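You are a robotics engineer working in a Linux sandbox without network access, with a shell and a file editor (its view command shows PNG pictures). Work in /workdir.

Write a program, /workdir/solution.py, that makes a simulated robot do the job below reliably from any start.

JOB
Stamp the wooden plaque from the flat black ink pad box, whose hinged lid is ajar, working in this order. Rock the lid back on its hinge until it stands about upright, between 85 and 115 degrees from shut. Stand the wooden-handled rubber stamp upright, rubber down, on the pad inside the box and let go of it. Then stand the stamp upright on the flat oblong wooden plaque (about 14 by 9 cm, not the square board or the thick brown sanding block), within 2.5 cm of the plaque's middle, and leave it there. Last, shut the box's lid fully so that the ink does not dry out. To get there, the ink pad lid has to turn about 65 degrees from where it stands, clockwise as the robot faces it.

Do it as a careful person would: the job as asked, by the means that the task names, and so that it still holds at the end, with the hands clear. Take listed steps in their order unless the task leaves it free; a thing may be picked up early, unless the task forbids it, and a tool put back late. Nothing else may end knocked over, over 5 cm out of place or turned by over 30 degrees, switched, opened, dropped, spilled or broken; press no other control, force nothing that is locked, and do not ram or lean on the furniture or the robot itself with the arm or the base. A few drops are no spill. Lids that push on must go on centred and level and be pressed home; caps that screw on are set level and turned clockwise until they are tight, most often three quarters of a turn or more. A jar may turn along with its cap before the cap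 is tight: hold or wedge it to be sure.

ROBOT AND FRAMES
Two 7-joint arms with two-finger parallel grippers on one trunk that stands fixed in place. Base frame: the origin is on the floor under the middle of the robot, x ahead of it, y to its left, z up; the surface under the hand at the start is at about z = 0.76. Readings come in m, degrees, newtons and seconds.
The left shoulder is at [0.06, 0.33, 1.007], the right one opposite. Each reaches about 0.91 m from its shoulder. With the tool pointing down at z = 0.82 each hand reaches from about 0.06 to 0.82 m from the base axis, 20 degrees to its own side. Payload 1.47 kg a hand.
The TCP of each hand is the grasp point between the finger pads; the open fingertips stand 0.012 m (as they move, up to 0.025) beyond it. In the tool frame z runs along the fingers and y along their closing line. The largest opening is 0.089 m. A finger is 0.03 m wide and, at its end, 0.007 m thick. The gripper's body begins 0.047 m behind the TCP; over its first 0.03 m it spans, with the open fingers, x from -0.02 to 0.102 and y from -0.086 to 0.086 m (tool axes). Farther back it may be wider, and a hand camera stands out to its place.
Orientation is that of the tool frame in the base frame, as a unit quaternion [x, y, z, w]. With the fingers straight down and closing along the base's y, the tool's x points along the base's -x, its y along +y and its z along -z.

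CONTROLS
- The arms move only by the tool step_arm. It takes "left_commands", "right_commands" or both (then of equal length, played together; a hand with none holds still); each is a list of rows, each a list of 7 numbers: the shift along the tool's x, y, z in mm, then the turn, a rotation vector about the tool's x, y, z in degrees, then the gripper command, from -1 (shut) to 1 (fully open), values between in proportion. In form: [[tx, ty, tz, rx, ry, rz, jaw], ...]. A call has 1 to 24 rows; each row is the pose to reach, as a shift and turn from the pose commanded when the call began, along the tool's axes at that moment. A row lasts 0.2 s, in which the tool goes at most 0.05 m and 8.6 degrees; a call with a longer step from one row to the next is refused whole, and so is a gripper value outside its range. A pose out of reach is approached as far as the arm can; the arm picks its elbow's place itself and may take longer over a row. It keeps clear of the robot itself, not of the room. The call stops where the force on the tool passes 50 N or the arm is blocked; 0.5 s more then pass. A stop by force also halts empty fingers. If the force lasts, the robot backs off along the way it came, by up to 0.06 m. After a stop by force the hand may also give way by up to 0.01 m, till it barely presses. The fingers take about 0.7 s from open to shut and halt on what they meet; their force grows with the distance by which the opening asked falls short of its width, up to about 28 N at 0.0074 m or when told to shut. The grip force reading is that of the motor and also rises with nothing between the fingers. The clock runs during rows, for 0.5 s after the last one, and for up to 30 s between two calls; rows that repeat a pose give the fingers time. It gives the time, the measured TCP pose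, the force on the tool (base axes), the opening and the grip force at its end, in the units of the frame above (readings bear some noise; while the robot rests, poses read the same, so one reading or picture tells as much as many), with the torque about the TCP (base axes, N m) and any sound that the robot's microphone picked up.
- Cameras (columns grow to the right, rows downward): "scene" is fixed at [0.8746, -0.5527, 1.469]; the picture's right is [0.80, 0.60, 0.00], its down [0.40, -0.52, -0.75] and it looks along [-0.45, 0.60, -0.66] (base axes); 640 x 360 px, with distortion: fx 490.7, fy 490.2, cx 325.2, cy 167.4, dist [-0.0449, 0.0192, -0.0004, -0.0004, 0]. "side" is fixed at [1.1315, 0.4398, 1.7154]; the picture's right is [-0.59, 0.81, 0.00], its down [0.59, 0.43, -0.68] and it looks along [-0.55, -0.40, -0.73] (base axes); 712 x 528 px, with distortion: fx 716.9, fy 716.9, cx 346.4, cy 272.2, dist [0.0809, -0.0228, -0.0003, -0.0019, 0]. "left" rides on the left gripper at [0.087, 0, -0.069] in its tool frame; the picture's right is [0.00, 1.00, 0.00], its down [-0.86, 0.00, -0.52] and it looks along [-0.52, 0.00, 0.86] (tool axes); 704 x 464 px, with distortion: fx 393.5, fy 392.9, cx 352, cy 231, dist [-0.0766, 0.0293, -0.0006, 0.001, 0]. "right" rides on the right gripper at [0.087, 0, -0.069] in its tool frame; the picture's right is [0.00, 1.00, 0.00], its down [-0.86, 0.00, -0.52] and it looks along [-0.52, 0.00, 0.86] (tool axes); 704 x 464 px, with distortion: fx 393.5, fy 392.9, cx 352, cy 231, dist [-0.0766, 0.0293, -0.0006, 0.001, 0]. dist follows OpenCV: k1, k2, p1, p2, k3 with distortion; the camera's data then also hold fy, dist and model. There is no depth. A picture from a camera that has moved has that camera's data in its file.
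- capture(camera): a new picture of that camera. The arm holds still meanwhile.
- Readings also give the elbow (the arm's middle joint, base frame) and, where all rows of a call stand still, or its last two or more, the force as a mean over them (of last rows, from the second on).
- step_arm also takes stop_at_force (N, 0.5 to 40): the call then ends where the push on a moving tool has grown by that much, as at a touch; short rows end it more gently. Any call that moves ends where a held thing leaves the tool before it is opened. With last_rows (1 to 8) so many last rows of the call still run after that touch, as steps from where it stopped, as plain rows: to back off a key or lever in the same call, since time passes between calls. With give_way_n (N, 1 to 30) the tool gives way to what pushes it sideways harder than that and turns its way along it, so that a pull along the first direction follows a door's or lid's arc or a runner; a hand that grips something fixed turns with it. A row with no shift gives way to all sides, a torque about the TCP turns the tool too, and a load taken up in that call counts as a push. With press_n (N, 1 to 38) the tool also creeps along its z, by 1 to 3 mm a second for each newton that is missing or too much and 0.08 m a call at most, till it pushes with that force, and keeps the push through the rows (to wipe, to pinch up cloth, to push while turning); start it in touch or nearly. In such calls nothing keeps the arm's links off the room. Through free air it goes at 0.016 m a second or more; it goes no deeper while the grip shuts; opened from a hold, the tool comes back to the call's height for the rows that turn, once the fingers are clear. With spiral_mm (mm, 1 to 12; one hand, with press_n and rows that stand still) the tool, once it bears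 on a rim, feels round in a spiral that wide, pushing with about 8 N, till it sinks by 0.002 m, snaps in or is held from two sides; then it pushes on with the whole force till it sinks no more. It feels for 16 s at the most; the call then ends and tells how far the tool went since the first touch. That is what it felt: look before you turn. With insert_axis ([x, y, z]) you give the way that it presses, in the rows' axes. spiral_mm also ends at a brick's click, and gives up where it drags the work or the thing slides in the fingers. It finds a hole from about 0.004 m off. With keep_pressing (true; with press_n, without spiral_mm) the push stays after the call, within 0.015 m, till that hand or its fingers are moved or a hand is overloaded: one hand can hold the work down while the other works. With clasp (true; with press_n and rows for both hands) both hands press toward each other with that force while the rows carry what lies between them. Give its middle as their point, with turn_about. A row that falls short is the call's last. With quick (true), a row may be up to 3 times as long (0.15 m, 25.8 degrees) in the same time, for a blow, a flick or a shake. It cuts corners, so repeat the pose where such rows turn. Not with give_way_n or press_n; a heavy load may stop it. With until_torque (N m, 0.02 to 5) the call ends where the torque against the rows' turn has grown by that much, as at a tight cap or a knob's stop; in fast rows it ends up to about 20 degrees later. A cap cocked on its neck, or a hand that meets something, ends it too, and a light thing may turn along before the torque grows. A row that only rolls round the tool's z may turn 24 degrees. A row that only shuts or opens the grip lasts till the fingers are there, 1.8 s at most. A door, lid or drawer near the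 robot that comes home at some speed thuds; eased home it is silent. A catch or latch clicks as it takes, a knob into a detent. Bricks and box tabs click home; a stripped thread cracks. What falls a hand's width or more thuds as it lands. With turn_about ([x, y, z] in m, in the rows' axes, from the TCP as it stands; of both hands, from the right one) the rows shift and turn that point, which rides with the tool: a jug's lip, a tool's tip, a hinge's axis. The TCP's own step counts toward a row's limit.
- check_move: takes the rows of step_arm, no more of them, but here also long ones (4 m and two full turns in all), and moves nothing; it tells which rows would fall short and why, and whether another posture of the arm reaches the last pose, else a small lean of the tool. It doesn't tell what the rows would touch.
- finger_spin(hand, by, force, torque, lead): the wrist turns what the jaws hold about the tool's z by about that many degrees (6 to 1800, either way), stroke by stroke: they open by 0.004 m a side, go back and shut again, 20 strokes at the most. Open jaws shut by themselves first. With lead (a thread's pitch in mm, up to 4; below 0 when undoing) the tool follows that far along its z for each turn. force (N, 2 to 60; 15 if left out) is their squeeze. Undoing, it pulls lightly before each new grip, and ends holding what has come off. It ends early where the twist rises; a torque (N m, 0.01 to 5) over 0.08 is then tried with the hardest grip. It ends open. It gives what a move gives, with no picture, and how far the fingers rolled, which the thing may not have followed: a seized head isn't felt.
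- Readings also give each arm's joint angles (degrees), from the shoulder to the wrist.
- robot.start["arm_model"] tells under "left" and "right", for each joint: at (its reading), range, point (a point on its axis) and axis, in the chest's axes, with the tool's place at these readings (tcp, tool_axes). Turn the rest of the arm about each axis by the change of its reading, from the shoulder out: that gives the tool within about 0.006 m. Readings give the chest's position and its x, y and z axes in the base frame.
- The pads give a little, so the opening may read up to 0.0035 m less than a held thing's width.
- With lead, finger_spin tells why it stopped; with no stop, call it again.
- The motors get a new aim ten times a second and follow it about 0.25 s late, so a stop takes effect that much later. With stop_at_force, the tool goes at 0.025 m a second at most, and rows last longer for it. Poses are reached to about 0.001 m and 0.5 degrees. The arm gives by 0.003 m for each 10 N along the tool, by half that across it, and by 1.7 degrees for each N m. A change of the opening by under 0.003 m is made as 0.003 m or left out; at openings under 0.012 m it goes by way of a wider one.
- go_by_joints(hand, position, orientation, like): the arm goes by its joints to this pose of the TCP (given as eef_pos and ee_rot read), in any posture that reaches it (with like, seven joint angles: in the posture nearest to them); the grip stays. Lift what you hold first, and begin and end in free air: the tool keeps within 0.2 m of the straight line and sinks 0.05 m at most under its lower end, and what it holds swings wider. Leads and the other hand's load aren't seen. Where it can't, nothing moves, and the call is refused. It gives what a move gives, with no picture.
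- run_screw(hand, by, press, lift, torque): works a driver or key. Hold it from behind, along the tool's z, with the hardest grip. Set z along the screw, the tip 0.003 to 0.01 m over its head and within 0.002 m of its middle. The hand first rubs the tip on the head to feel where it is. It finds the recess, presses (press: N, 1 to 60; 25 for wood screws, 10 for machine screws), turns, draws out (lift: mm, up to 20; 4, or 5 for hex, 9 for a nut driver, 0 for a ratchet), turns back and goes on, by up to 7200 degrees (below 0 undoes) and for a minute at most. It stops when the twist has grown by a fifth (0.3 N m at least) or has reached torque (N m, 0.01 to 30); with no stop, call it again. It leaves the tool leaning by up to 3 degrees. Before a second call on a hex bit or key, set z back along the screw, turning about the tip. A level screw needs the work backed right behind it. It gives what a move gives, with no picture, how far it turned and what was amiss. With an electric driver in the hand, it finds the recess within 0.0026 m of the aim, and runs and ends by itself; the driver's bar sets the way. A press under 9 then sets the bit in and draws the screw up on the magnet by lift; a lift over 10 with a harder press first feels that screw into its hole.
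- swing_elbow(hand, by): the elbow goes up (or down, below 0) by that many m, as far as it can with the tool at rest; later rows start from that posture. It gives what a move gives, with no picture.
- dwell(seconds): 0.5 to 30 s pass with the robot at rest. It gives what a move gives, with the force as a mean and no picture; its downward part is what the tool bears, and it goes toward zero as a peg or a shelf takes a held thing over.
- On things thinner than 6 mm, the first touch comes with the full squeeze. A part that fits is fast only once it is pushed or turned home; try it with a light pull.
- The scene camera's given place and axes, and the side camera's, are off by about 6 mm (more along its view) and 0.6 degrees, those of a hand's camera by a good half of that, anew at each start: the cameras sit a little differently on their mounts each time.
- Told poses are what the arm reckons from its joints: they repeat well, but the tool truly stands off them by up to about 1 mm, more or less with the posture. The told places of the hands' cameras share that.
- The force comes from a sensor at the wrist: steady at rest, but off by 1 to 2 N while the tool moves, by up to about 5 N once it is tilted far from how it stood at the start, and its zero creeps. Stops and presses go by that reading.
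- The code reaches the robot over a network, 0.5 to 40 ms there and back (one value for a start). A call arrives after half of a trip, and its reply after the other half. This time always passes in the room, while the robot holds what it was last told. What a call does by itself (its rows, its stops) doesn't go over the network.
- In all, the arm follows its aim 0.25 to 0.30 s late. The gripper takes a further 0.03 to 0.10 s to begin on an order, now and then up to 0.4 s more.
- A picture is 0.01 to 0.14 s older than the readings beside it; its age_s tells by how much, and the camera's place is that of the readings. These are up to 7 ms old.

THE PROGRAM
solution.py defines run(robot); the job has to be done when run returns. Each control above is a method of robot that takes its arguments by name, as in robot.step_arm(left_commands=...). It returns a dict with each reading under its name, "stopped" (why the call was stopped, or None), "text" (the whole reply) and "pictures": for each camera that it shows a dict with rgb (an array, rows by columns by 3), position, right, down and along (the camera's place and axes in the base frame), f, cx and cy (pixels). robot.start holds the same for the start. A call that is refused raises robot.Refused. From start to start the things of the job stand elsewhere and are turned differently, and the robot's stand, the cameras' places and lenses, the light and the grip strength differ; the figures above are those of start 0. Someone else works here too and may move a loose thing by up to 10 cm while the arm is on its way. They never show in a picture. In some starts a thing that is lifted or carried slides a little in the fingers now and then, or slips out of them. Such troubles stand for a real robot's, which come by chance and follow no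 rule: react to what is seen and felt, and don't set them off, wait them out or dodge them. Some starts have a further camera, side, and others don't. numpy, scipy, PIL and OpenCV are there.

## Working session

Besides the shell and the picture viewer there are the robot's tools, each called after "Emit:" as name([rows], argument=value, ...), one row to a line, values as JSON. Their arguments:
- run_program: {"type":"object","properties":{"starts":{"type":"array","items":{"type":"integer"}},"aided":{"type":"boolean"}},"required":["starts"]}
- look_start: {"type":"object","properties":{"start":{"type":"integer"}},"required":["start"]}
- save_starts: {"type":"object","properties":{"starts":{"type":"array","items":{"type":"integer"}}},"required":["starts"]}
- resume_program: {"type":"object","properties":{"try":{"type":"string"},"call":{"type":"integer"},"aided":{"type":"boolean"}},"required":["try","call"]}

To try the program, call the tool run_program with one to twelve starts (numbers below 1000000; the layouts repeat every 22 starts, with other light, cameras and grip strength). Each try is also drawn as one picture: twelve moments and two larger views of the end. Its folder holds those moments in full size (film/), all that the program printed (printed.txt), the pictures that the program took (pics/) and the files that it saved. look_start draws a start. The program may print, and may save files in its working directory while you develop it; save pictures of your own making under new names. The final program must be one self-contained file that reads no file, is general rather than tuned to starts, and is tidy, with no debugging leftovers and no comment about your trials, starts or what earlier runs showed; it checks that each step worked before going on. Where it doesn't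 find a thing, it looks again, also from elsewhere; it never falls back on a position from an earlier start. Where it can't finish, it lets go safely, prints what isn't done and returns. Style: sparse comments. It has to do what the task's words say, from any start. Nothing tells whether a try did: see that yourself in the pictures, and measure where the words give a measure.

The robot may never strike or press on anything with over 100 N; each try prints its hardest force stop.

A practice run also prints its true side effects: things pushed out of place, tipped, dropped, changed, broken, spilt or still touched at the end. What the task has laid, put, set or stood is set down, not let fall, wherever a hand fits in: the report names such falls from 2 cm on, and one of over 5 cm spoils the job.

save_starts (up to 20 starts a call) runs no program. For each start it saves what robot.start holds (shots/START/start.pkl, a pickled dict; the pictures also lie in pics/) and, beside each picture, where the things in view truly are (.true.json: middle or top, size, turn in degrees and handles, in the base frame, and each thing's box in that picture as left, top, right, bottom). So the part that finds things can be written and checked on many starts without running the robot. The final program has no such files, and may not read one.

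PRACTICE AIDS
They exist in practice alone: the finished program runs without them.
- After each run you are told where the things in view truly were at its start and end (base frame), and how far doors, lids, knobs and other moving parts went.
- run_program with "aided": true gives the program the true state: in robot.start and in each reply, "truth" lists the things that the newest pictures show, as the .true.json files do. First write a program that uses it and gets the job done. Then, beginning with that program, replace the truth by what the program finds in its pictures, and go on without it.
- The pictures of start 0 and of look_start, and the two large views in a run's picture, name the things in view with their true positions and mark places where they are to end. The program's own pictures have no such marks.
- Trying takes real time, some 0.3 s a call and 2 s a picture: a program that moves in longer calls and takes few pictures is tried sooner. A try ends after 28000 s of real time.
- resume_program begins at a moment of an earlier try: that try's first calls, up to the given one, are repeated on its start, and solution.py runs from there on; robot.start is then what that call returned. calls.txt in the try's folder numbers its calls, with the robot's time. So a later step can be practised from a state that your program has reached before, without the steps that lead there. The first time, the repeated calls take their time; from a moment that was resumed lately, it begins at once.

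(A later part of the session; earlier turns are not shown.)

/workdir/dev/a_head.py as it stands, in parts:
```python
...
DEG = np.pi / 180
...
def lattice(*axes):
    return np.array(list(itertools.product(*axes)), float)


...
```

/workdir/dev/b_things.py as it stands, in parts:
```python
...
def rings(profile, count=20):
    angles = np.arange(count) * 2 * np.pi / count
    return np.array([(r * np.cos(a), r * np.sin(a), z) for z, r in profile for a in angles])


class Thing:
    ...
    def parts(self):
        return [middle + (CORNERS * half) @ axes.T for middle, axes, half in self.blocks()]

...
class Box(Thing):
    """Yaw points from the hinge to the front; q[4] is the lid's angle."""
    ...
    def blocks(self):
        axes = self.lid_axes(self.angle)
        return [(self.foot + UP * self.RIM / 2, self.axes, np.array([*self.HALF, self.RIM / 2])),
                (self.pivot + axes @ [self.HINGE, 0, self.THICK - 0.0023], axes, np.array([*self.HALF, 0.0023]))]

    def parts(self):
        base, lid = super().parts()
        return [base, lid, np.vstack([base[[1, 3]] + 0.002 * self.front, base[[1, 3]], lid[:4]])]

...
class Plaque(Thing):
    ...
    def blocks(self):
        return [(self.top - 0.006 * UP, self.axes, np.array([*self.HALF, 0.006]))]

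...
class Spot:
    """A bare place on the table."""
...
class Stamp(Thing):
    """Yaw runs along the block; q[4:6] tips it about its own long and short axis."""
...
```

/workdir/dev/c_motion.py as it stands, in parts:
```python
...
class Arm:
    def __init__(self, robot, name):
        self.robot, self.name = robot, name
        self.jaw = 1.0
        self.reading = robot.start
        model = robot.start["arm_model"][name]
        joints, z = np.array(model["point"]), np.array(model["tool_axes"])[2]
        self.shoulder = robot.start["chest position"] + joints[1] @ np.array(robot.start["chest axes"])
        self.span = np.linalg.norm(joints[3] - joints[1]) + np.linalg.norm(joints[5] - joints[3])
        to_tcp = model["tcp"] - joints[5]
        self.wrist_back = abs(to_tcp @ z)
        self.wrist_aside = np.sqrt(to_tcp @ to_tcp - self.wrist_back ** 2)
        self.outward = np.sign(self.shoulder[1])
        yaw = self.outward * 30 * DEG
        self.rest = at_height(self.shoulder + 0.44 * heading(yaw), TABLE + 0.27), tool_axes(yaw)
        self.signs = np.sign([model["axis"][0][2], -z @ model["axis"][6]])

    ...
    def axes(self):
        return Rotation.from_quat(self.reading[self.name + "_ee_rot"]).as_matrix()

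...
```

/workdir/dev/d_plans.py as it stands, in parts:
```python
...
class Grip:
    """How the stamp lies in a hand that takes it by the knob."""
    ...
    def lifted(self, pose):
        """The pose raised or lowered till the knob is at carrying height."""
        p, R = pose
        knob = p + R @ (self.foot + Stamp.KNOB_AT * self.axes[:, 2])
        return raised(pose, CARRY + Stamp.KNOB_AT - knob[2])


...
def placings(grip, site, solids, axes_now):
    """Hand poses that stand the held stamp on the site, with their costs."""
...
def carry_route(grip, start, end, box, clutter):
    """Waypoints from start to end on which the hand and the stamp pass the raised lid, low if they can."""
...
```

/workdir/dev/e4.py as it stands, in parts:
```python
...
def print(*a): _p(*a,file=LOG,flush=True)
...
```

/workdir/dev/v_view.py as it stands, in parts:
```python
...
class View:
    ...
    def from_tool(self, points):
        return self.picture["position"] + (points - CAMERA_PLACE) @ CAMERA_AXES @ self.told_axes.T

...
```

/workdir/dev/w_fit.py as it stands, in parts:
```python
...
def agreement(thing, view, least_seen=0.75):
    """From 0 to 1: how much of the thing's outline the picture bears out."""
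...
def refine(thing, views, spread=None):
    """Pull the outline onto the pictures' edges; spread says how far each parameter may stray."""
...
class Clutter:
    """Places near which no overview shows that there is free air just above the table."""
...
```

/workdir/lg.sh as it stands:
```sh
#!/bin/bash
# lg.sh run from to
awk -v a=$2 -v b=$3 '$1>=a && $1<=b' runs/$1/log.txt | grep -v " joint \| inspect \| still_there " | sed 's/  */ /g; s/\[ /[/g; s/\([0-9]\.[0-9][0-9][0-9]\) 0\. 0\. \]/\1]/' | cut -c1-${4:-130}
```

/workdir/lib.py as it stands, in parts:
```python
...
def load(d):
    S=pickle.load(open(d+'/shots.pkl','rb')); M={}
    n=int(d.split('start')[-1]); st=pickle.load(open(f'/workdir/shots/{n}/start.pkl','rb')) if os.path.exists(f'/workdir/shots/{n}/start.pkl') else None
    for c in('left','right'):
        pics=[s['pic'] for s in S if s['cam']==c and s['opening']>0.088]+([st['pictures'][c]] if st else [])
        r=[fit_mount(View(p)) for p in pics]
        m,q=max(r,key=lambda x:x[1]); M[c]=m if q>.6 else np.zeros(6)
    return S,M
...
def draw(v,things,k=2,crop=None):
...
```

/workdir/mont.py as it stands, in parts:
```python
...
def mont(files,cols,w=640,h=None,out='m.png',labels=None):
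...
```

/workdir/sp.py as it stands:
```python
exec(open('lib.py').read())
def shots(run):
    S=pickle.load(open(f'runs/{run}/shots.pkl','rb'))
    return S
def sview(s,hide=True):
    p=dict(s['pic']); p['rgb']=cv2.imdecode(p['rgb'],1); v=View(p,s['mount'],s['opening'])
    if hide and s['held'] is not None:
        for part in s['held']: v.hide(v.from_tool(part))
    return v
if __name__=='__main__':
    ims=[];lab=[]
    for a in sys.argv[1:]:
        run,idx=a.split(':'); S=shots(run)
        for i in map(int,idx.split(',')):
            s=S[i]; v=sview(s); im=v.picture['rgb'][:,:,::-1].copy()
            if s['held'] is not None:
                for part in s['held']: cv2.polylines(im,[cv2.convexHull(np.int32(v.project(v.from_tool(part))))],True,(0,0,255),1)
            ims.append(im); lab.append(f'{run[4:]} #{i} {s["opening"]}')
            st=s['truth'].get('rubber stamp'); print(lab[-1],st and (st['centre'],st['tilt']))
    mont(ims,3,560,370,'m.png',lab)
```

View /workdir/runs/010_start115/film.png

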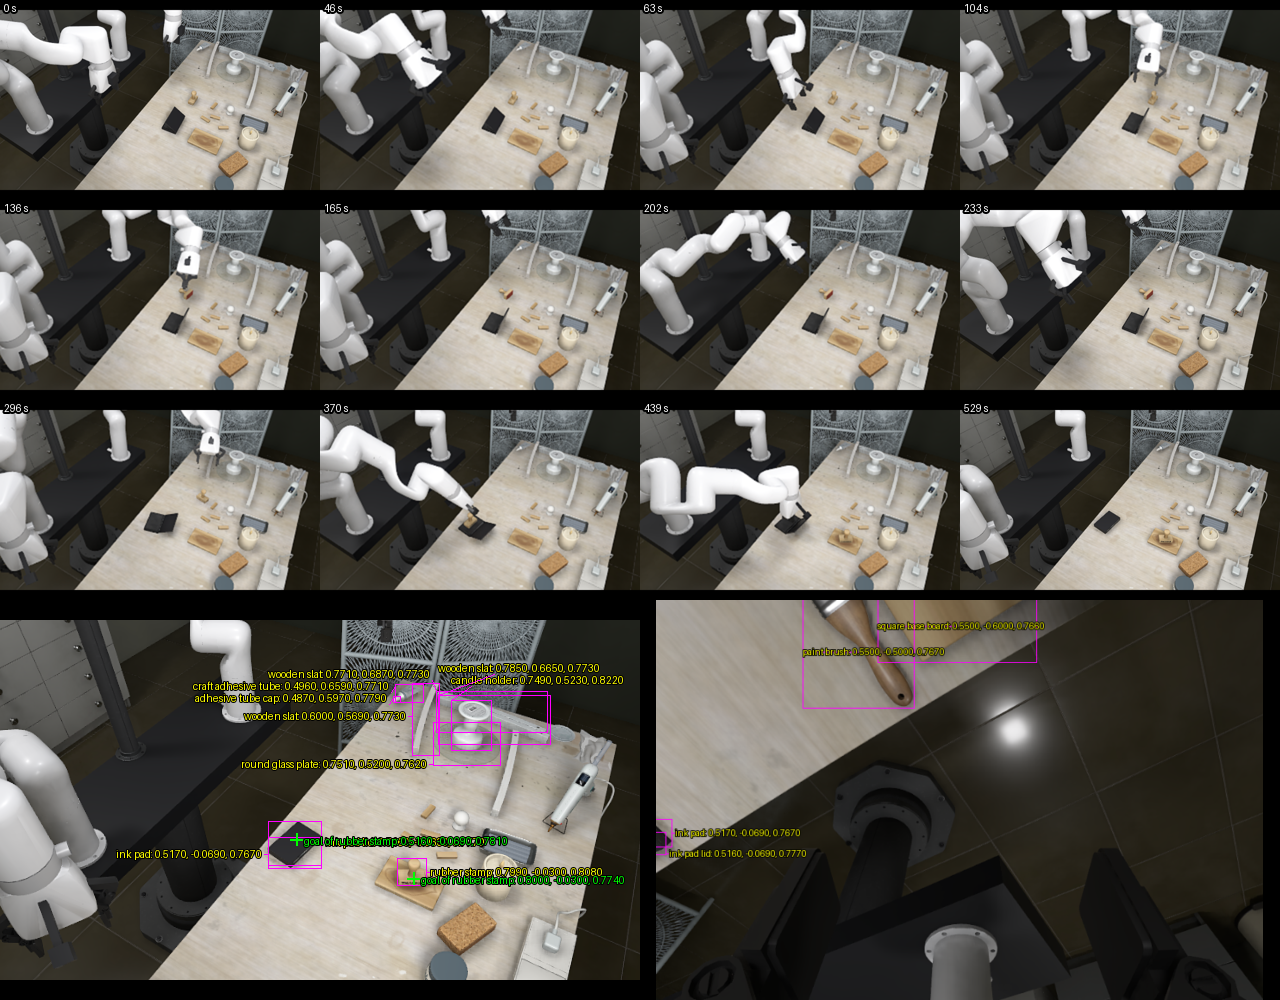

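```bash
cd /workdir && sed -n '136,148p' runs/010_start115/calls.txt | cut -c1-200; ls runs/010_start115 runs/010_start115/film; grep " pic " runs/010_start115/log.txt | awk '$1>=55 && $1<=150' | awk '{printf "%s:%s(%s) ",$1,$4,$5}'; python - <<'EOF'
src=open('sp.py').read(); exec(src[:src.index("if __name__")])
S=shots('010_start115')
for i,s in enumerate(S):
    if 55<s['call']<150 and i%4==0: print(i,s['call'],s['truth'].get('rubber stamp'))
EOF
```

```text
136 248.2 s step_arm
137 248.2 s capture
138 249.8 s step_arm
139 252.5 s step_arm
140 252.6 s check_move
141 257.9 s step_arm
142 263.3 s step_arm
143 265.0 s step_arm
144 266.4 s step_arm
145 271.7 s step_arm
146 272.9 s step_arm
147 274.5 s step_arm
148 276.2 s step_arm
runs/010_start115:
calls.txt
film
film.png
log.txt
pics
printed.txt
shots.pkl
solution.py

runs/010_start115/film:
00_0s.png
01_46s.png
02_63s.png
03_104s.png
04_136s.png
05_165s.png
06_202s.png
07_233s.png
08_296s.png
09_370s.png
10_439s.png
11_529s.png
57:13(left) 61:14(left) 65:15(left) 72:16(left) 75:17(left) 81:18(left) 82:19(right) 83:20(scene) 84:21(side) 91:22(right) 98:23(right) 101:24(right) 105:25(right) 112:26(left) 116:27(left) 119:28(left) 124:29(left) 125:30(right) 126:31(scene) 127:32(side) 135:33(right) 137:34(right) 16 72 {'name': 'rubber stamp', 'centre': [0.586, 0.198, 0.775], 'size': [0.06, 0.032, 0.068], 'yaw': -100.0, 'tilt': 93, 'foot_top_z': [0.758, 0.793]}
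20 83 {'name': 'rubber stamp', 'centre': [0.586, 0.198, 0.775], 'size': [0.06, 0.032, 0.068], 'yaw': -100.0, 'tilt': 93, 'foot_top_z': [0.758, 0.793]}
24 101 {'name': 'rubber stamp', 'centre': [0.586, 0.198, 0.775], 'size': [0.06, 0.032, 0.068], 'yaw': -100.0, 'tilt': 93, 'foot_top_z': [0.758, 0.793]}
28 119 {'name': 'rubber stamp', 'centre': [0.586, 0.198, 0.775], 'size': [0.06, 0.032, 0.068], 'yaw': -100.0, 'tilt': 93, 'foot_top_z': [0.758, 0.793]}
32 127 {'name': 'rubber stamp', 'centre': [0.586, 0.198, 0.775], 'size': [0.06, 0.032, 0.068], 'yaw': -100.0, 'tilt': 93, 'foot_top_z': [0.758, 0.793]}
```

```bash
cd /workdir && python sp.py 010_start115:14,15,16,17,22,25,27,33,34 >/dev/null && echo ok
```

```text
ok
```

View /workdir/m.png

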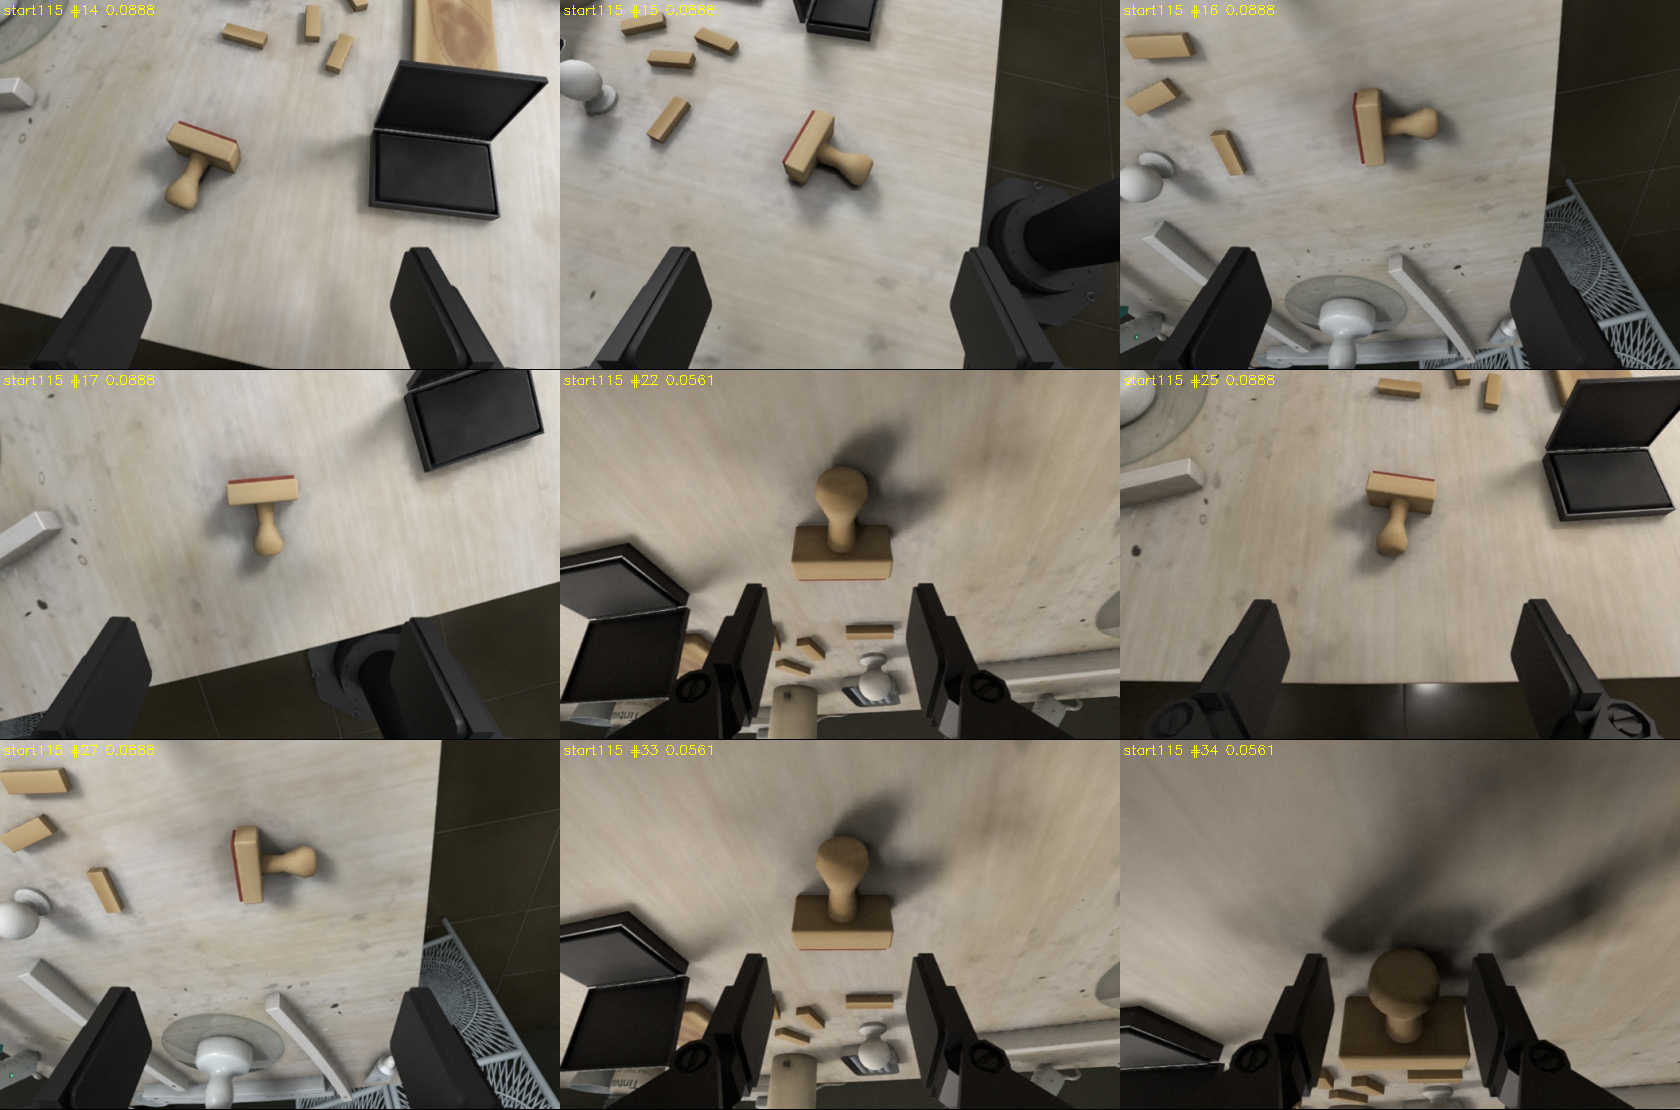

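```bash
cd /workdir && cat > rp1.py <<'EOF'
src=open('sp.py').read(); exec(src[:src.index("if __name__")])
S=shots('010_start115')
class R: start=pickle.load(open('shots/5/start.pkl','rb'))
arms=[Arm(R,'left'),Arm(R,'right')]
print(arms[0].wrist_back,arms[0].wrist_aside,arms[0].span,arms[0].shoulder)
print(R.start['arm_model']['left'])
def tcp(s):
    v=sview(s,False); p=v.from_tool(np.zeros(3)); return p,np.array([v.from_tool(e)-p for e in np.eye(3)]).T
p,Rm=tcp(S[34]); print(p,Rm)
st=Stamp(S[34]['known']['Stamp']); box=Box(S[34]['known']['Box']); cl=Clutter([sview(S[i]) for i in (29,30,31,32)])
g=Grip(arms[1],st,p,Rm)
for c,end in placings(g,Spot([.68,.2]),box.blocks()[1:],Rm):
    print(c,end[0],'z',end[1][:,2],'x',end[1][:,0])
    r=carry_route(g,g.lifted(g.origin),g.lifted(end),box,cl)
    for q,M in r: print('   ',q,M[:,2])
EOF
python rp1.py
```

```text
0.24673604 0.07593244738001274 0.6489059025850402 [0.06 0.33 1.01]
{'at': [80.25, -25.61, -56.14, 125.7, -22.4, 70.74, -145.28], 'range': [[-175.0, 175.0], [-116.0, 118.0], [-175.0, 175.0], [-3.0, 181.0], [-175.0, 175.0], [-95.0, 178.0], [-175.0, 175.0]], 'point': [[0.06, 0.33, 0.0], [0.06, 0.33, 0.0], [0.0386, 0.4548, 0.2642], [0.086, 0.4362, 0.2769], [0.3882, 0.2632, 0.2312], [0.3882, 0.2632, 0.2312], [0.4507, 0.2201, 0.1342]], 'axis': [[0.0, 0.0, -1.0], [0.9856, 0.1693, 0.0], [0.0732, -0.426, -0.9018], [0.4223, 0.8324, -0.3589], [-0.7764, 0.5365, 0.3307], [0.5687, 0.8225, 0.0008], [0.0002, -0.0012, 1.0]], 'slides': [False, False, False, False, False, False, False], 'tcp': [0.4506, 0.2203, -0.0156], 'tool_axes': [[-1.0, -0.0009, 0.0002], [-0.0009, 1.0, 0.0012], [-0.0002, 0.0012, -1.0]]}
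[0.56 0.2  0.79] [[-0.92  0.19  0.34]
 [ 0.18  0.98 -0.06]
 [-0.34  0.   -0.94]]
6.022546116519496 [0.68 0.19 0.82] z [ 0.23  0.96 -0.16] x [0.04 0.15 0.99]
    [ 0.54 -0.01  0.85] [ 0.34 -0.06 -0.94]
    [0.68 0.19 0.85] [ 0.23  0.96 -0.16]
6.408609925059796 [0.67 0.19 0.82] z [ 0.47  0.87 -0.16] x [0.07 0.14 0.99]
    [ 0.54 -0.01  0.85] [ 0.34 -0.06 -0.94]
    [0.67 0.19 0.85] [ 0.47  0.87 -0.16]
6.6583140076574185 [0.67 0.2  0.82] z [ 0.95  0.28 -0.16] x [0.15 0.04 0.99]
    [ 0.54 -0.01  0.85] [ 0.34 -0.06 -0.94]
    [0.67 0.2  0.85] [ 0.95  0.28 -0.16]
```

```bash
cd /workdir; ./lg.sh 010_start113 10 75 120 | grep -v " pic \|->"; echo; ./lg.sh 010_start119 62 125 120 | grep -v " pic \|->"
```

```text
 10 16 open_lid
 10 16 locate Box
 10 16 candidates Box[0.431 -0.202 0.76 80.457 34.256]~2mm Box[0.817 0.274 0.76 274.092 13.748]~620mm Box[0.838 -0.601 0
 13 38 check left hand would fall short: row 13, 14, 15 (row 13: the arm would meet the other arm; short by 0.023 m and 
 14 38 REFUSED go_by_joints it found no way there; nothing moved
 17 42 matches (0.989 Box[0.431 -0.202 0.76 80.559 34.848]~1mm) (0.712 Box[0.43 -0.206 0.76 260.462 32.813]~41mm)
 21 49 matches (0.996 Box[0.429 -0.201 0.76 80.51 34.169]~2mm) (0.809 Box[0.429 -0.201 0.76 260.443 6.194]~10mm)
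 21 49 push_lid Box[0.43 -0.202 0.76 80.517 33.958]~2mm 1.745
 25 56 agree 0.87 Box[0.43 -0.2 0.76 80.698 33.958]~3mm
 28 61 agree 0.96 Box[0.43 -0.2 0.76 80.61 33.958]~3mm
 31 67 locate Box
 35 70 REFUSED go_by_joints it found no way there; nothing moved
 37 71 check left hand would fall short: row 15, 16, 17, 18 (row 15: the arm would meet the robot's body; short by 0.009
 39 75 by joints left
 43 78 agree 0.75 Box[0.43 -0.202 0.76 80.536 77.298]~14mm
 43 78 matches (0.998 Box[0.43 -0.202 0.76 80.403 64.814]~3mm) (0.778 Box[0.43 -0.202 0.76 80.422 57.271]~12mm)
 47 84 matches (0.982 Box[0.428 -0.201 0.76 80.864 65.688]~3mm) (0.678 Box[0.426 -0.211 0.76 80.715 56.576]~9mm)
 47 84 !! Setback the lid does not stand upright
 47 84 clear_hands
 50 90 open_lid
 50 90 locate Box
 51 90 check left hand would fall short: row 10, 11, 12 (row 10: the arm would meet the other arm; short by 0.014 m and 
 53 91 REFUSED go_by_joints it found no way there; nothing moved
 57 95 agree 1.00 Box[0.43 -0.202 0.76 80.449 64.911]~3mm
 57 95 push_lid Box[0.43 -0.202 0.76 80.449 64.911]~3mm 1.745
 63 105 agree 0.73 Box[0.43 -0.202 0.76 80.713 64.911]~3mm
 66 110 agree 0.90 Box[0.43 -0.201 0.76 80.707 64.911]~4mm
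 68 115 locate Box
 72 120 check left hand would fall short: row 17, 19, 20, 21, 22 (row 17: the arm would meet the robot's body; short by 
 73 120 REFUSED go_by_joints it found no way there; nothing moved
 74 120 check left hand would fall short: row 18 (row 18: the arm would meet the robot's body; short by 0.016 m and 1.0 
 75 124 by joints left

 64 156 agree 0.68 Box[0.586 -0.108 0.76 232.573 97.534]~2mm
 64 156 agree 0.94 Stamp[0.587 -0.105 0.778 142.576 0.487 0.034]~5mm
 64 156 locate Box
 69 162 agree 0.67 Box[0.586 -0.109 0.76 232.355 97.792]~3mm
 69 162 matches (0.672 Box[0.586 -0.109 0.76 232.355 97.792]~3mm) (0.444 Box[0.58 -0.099 0.76 52.613 9.014]~19mm)
 73 170 matches (0.974 Box[0.584 -0.109 0.76 232.361 97.643]~4mm) (0.519 Box[0.585 -0.107 0.76 52.603 28.922]~40mm)
 73 170 stand_stamp_on Plaque
 73 170 locate Plaque
 73 170 candidates Plaque[0.744 0.025 0.76 0.265]~8mm Plaque[0.716 -0.559 0.76 108.586]~614mm Plaque[0.495 -0.567 0.76 0
 77 175 matches (0.783 Plaque[0.748 0.021 0.76 180.162]~2mm) (0.52 Plaque[0.728 0.02 0.76 0.199]~23mm)
 82 184 by joints left
 85 185 matches (0.922 Plaque[0.751 0.021 0.76 0.087]~1mm) (0.553 Plaque[0.744 0.021 0.76 0.074]~6mm)
 85 185 pick_up Stamp[0.587 -0.105 0.774 142.576]~1mm .
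 92 197 agree 0.89 Stamp[0.587 -0.106 0.777 142.58 0. 0. ]~3mm
 94 201 agree 0.91 Stamp[0.587 -0.105 0.775 142.537]~1mm
 96 204 bring_over Plaque[0.75 0.021 0.76 0.112]~1mm
 98 204 MOVED wooden plaque [0.75, 0.02, 0.767] 0.0 [0.75, 0.025, 0.767] 1.0
 99 208 agree 0.94 Plaque[0.749 0.026 0.76 0.875]~2mm
 99 208 set_down ([0.748 0.025 0.834] .)
101 210 stopped stopped in row 5 (right hand): the force on the tool changed by as muc [0.748 0.025 0.856]
104 213 agree 0.96 Plaque[0.749 0.025 0.76 0.816]~1mm
104 213 agree 0.35 Stamp[0.748 0.028 0.798 136.351 -0.985 1.471]~31mm
104 213 locate Stamp
108 218 agree 0.27 Stamp[0.749 0.028 0.796 145.208 -4.881 2.462]~31mm
108 218 matches (0.687 Stamp[0.739 0.025 0.772 118.644 0.678 -0.571]~3mm) (0.625 Stamp[0.745 0.025 0.763 124.223 -1.573 
113 230 matches (0.857 Stamp[0.742 0.022 0.772 116.943 -0.374 -0.435]~4mm) (0.822 Stamp[0.742 0.021 0.767 117.289 -0.288
113 230 shut_lid
113 230 locate Box
116 235 agree 0.77 Box[0.587 -0.109 0.76 232.428 96.925]~3mm
116 235 matches (0.774 Box[0.587 -0.109 0.76 232.428 96.925]~3mm) (0.479 Box[0.589 -0.106 0.76 232.469 46.125]~60mm)
120 241 matches (0.995 Box[0.586 -0.108 0.76 232.26 98.094]~1mm) (0.546 Box[0.59 -0.103 0.76 52.689 70.899]~61mm)
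120 241 push_lid Box[0.586 -0.108 0.76 232.238 97.787]~2mm 0.087
```

```bash
cd /workdir && cat > rp2.py <<'EOF'
src=open('sp.py').read(); exec(src[:src.index("if __name__")])
S=shots('010_start115')
Stamp.SHAPE=[lattice((-0.0304, 0.0304), (-0.0162, 0.0162), (0.003, 0.018)),
             lattice((-0.0302, 0.0302), (-0.016, 0.016), (0.018,)),
             lattice((-0.029, 0.029), (-0.015, 0.015), (0,0.003)),
             rings([(0.018, 0.0088), (0.04, 0.006)]),
             rings([(0.04, 0.006), (0.055, 0.014), (0.06, 0.0137), (0.064, 0.012), (0.068, 0.005)])]
Stamp.GROUPS=(0,0,0,0,1)
ax=Stamp([0,0,0,260*DEG,93*DEG,0]).axes[:,2]
T=Stamp([*(np.array([0.586,0.198,0.775])-0.034*ax),260*DEG,93*DEG,0]); print(T.q, min(p[:,2].min() for p in T.parts()))
ims=[]
for i in (14,15,16,17,25,33):
    v=sview(S[i]); f=refine(T,[v],(0.003,0.003,0,0.05,0,0)); g=refine(T,[v])
    print(i,'%.2f %.2f'%(agreement(f,v),agreement(g,v)),(f.q-T.q)[:3]*1e3,(g.q-T.q)[:3]*1e3,(g.q-T.q)[3:]/DEG)
    ims.append(draw(v,[f],4,260))
mont(ims,3,520,520,'m.png',['']*6)
EOF
python rp2.py
```

```text
[0.62 0.19 0.78 4.54 1.62 0.  ] 0.759659576836863
14 0.65 0.67 [-1.15 -0.08 -0.  ] [-0.81  0.16 -0.58] [-0.62  0.1   2.01]
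15 0.65 0.67 [-2.07 -0.01  0.  ] [-2.44  0.73 -0.86] [ 0.55 -2.86 -3.22]
16 0.59 0.68 [-1.31  2.1   0.  ] [-2.9  -0.01 -1.3 ] [ 1.09 -5.05 -0.03]
17 0.73 0.74 [-0.92 -0.71  0.  ] [-1.66 -1.03 -1.36] [ 0.82 -3.03 -1.73]
25 0.70 0.70 [-2.84  0.93 -0.  ] [-2.83  0.73 -0.49] [-0.06 -1.24 -1.2 ]
33 0.78 0.73 [-1.67  1.45 -0.  ] [ 1.16  0.3  -0.66] [-0.51  4.83 -0.11]
```

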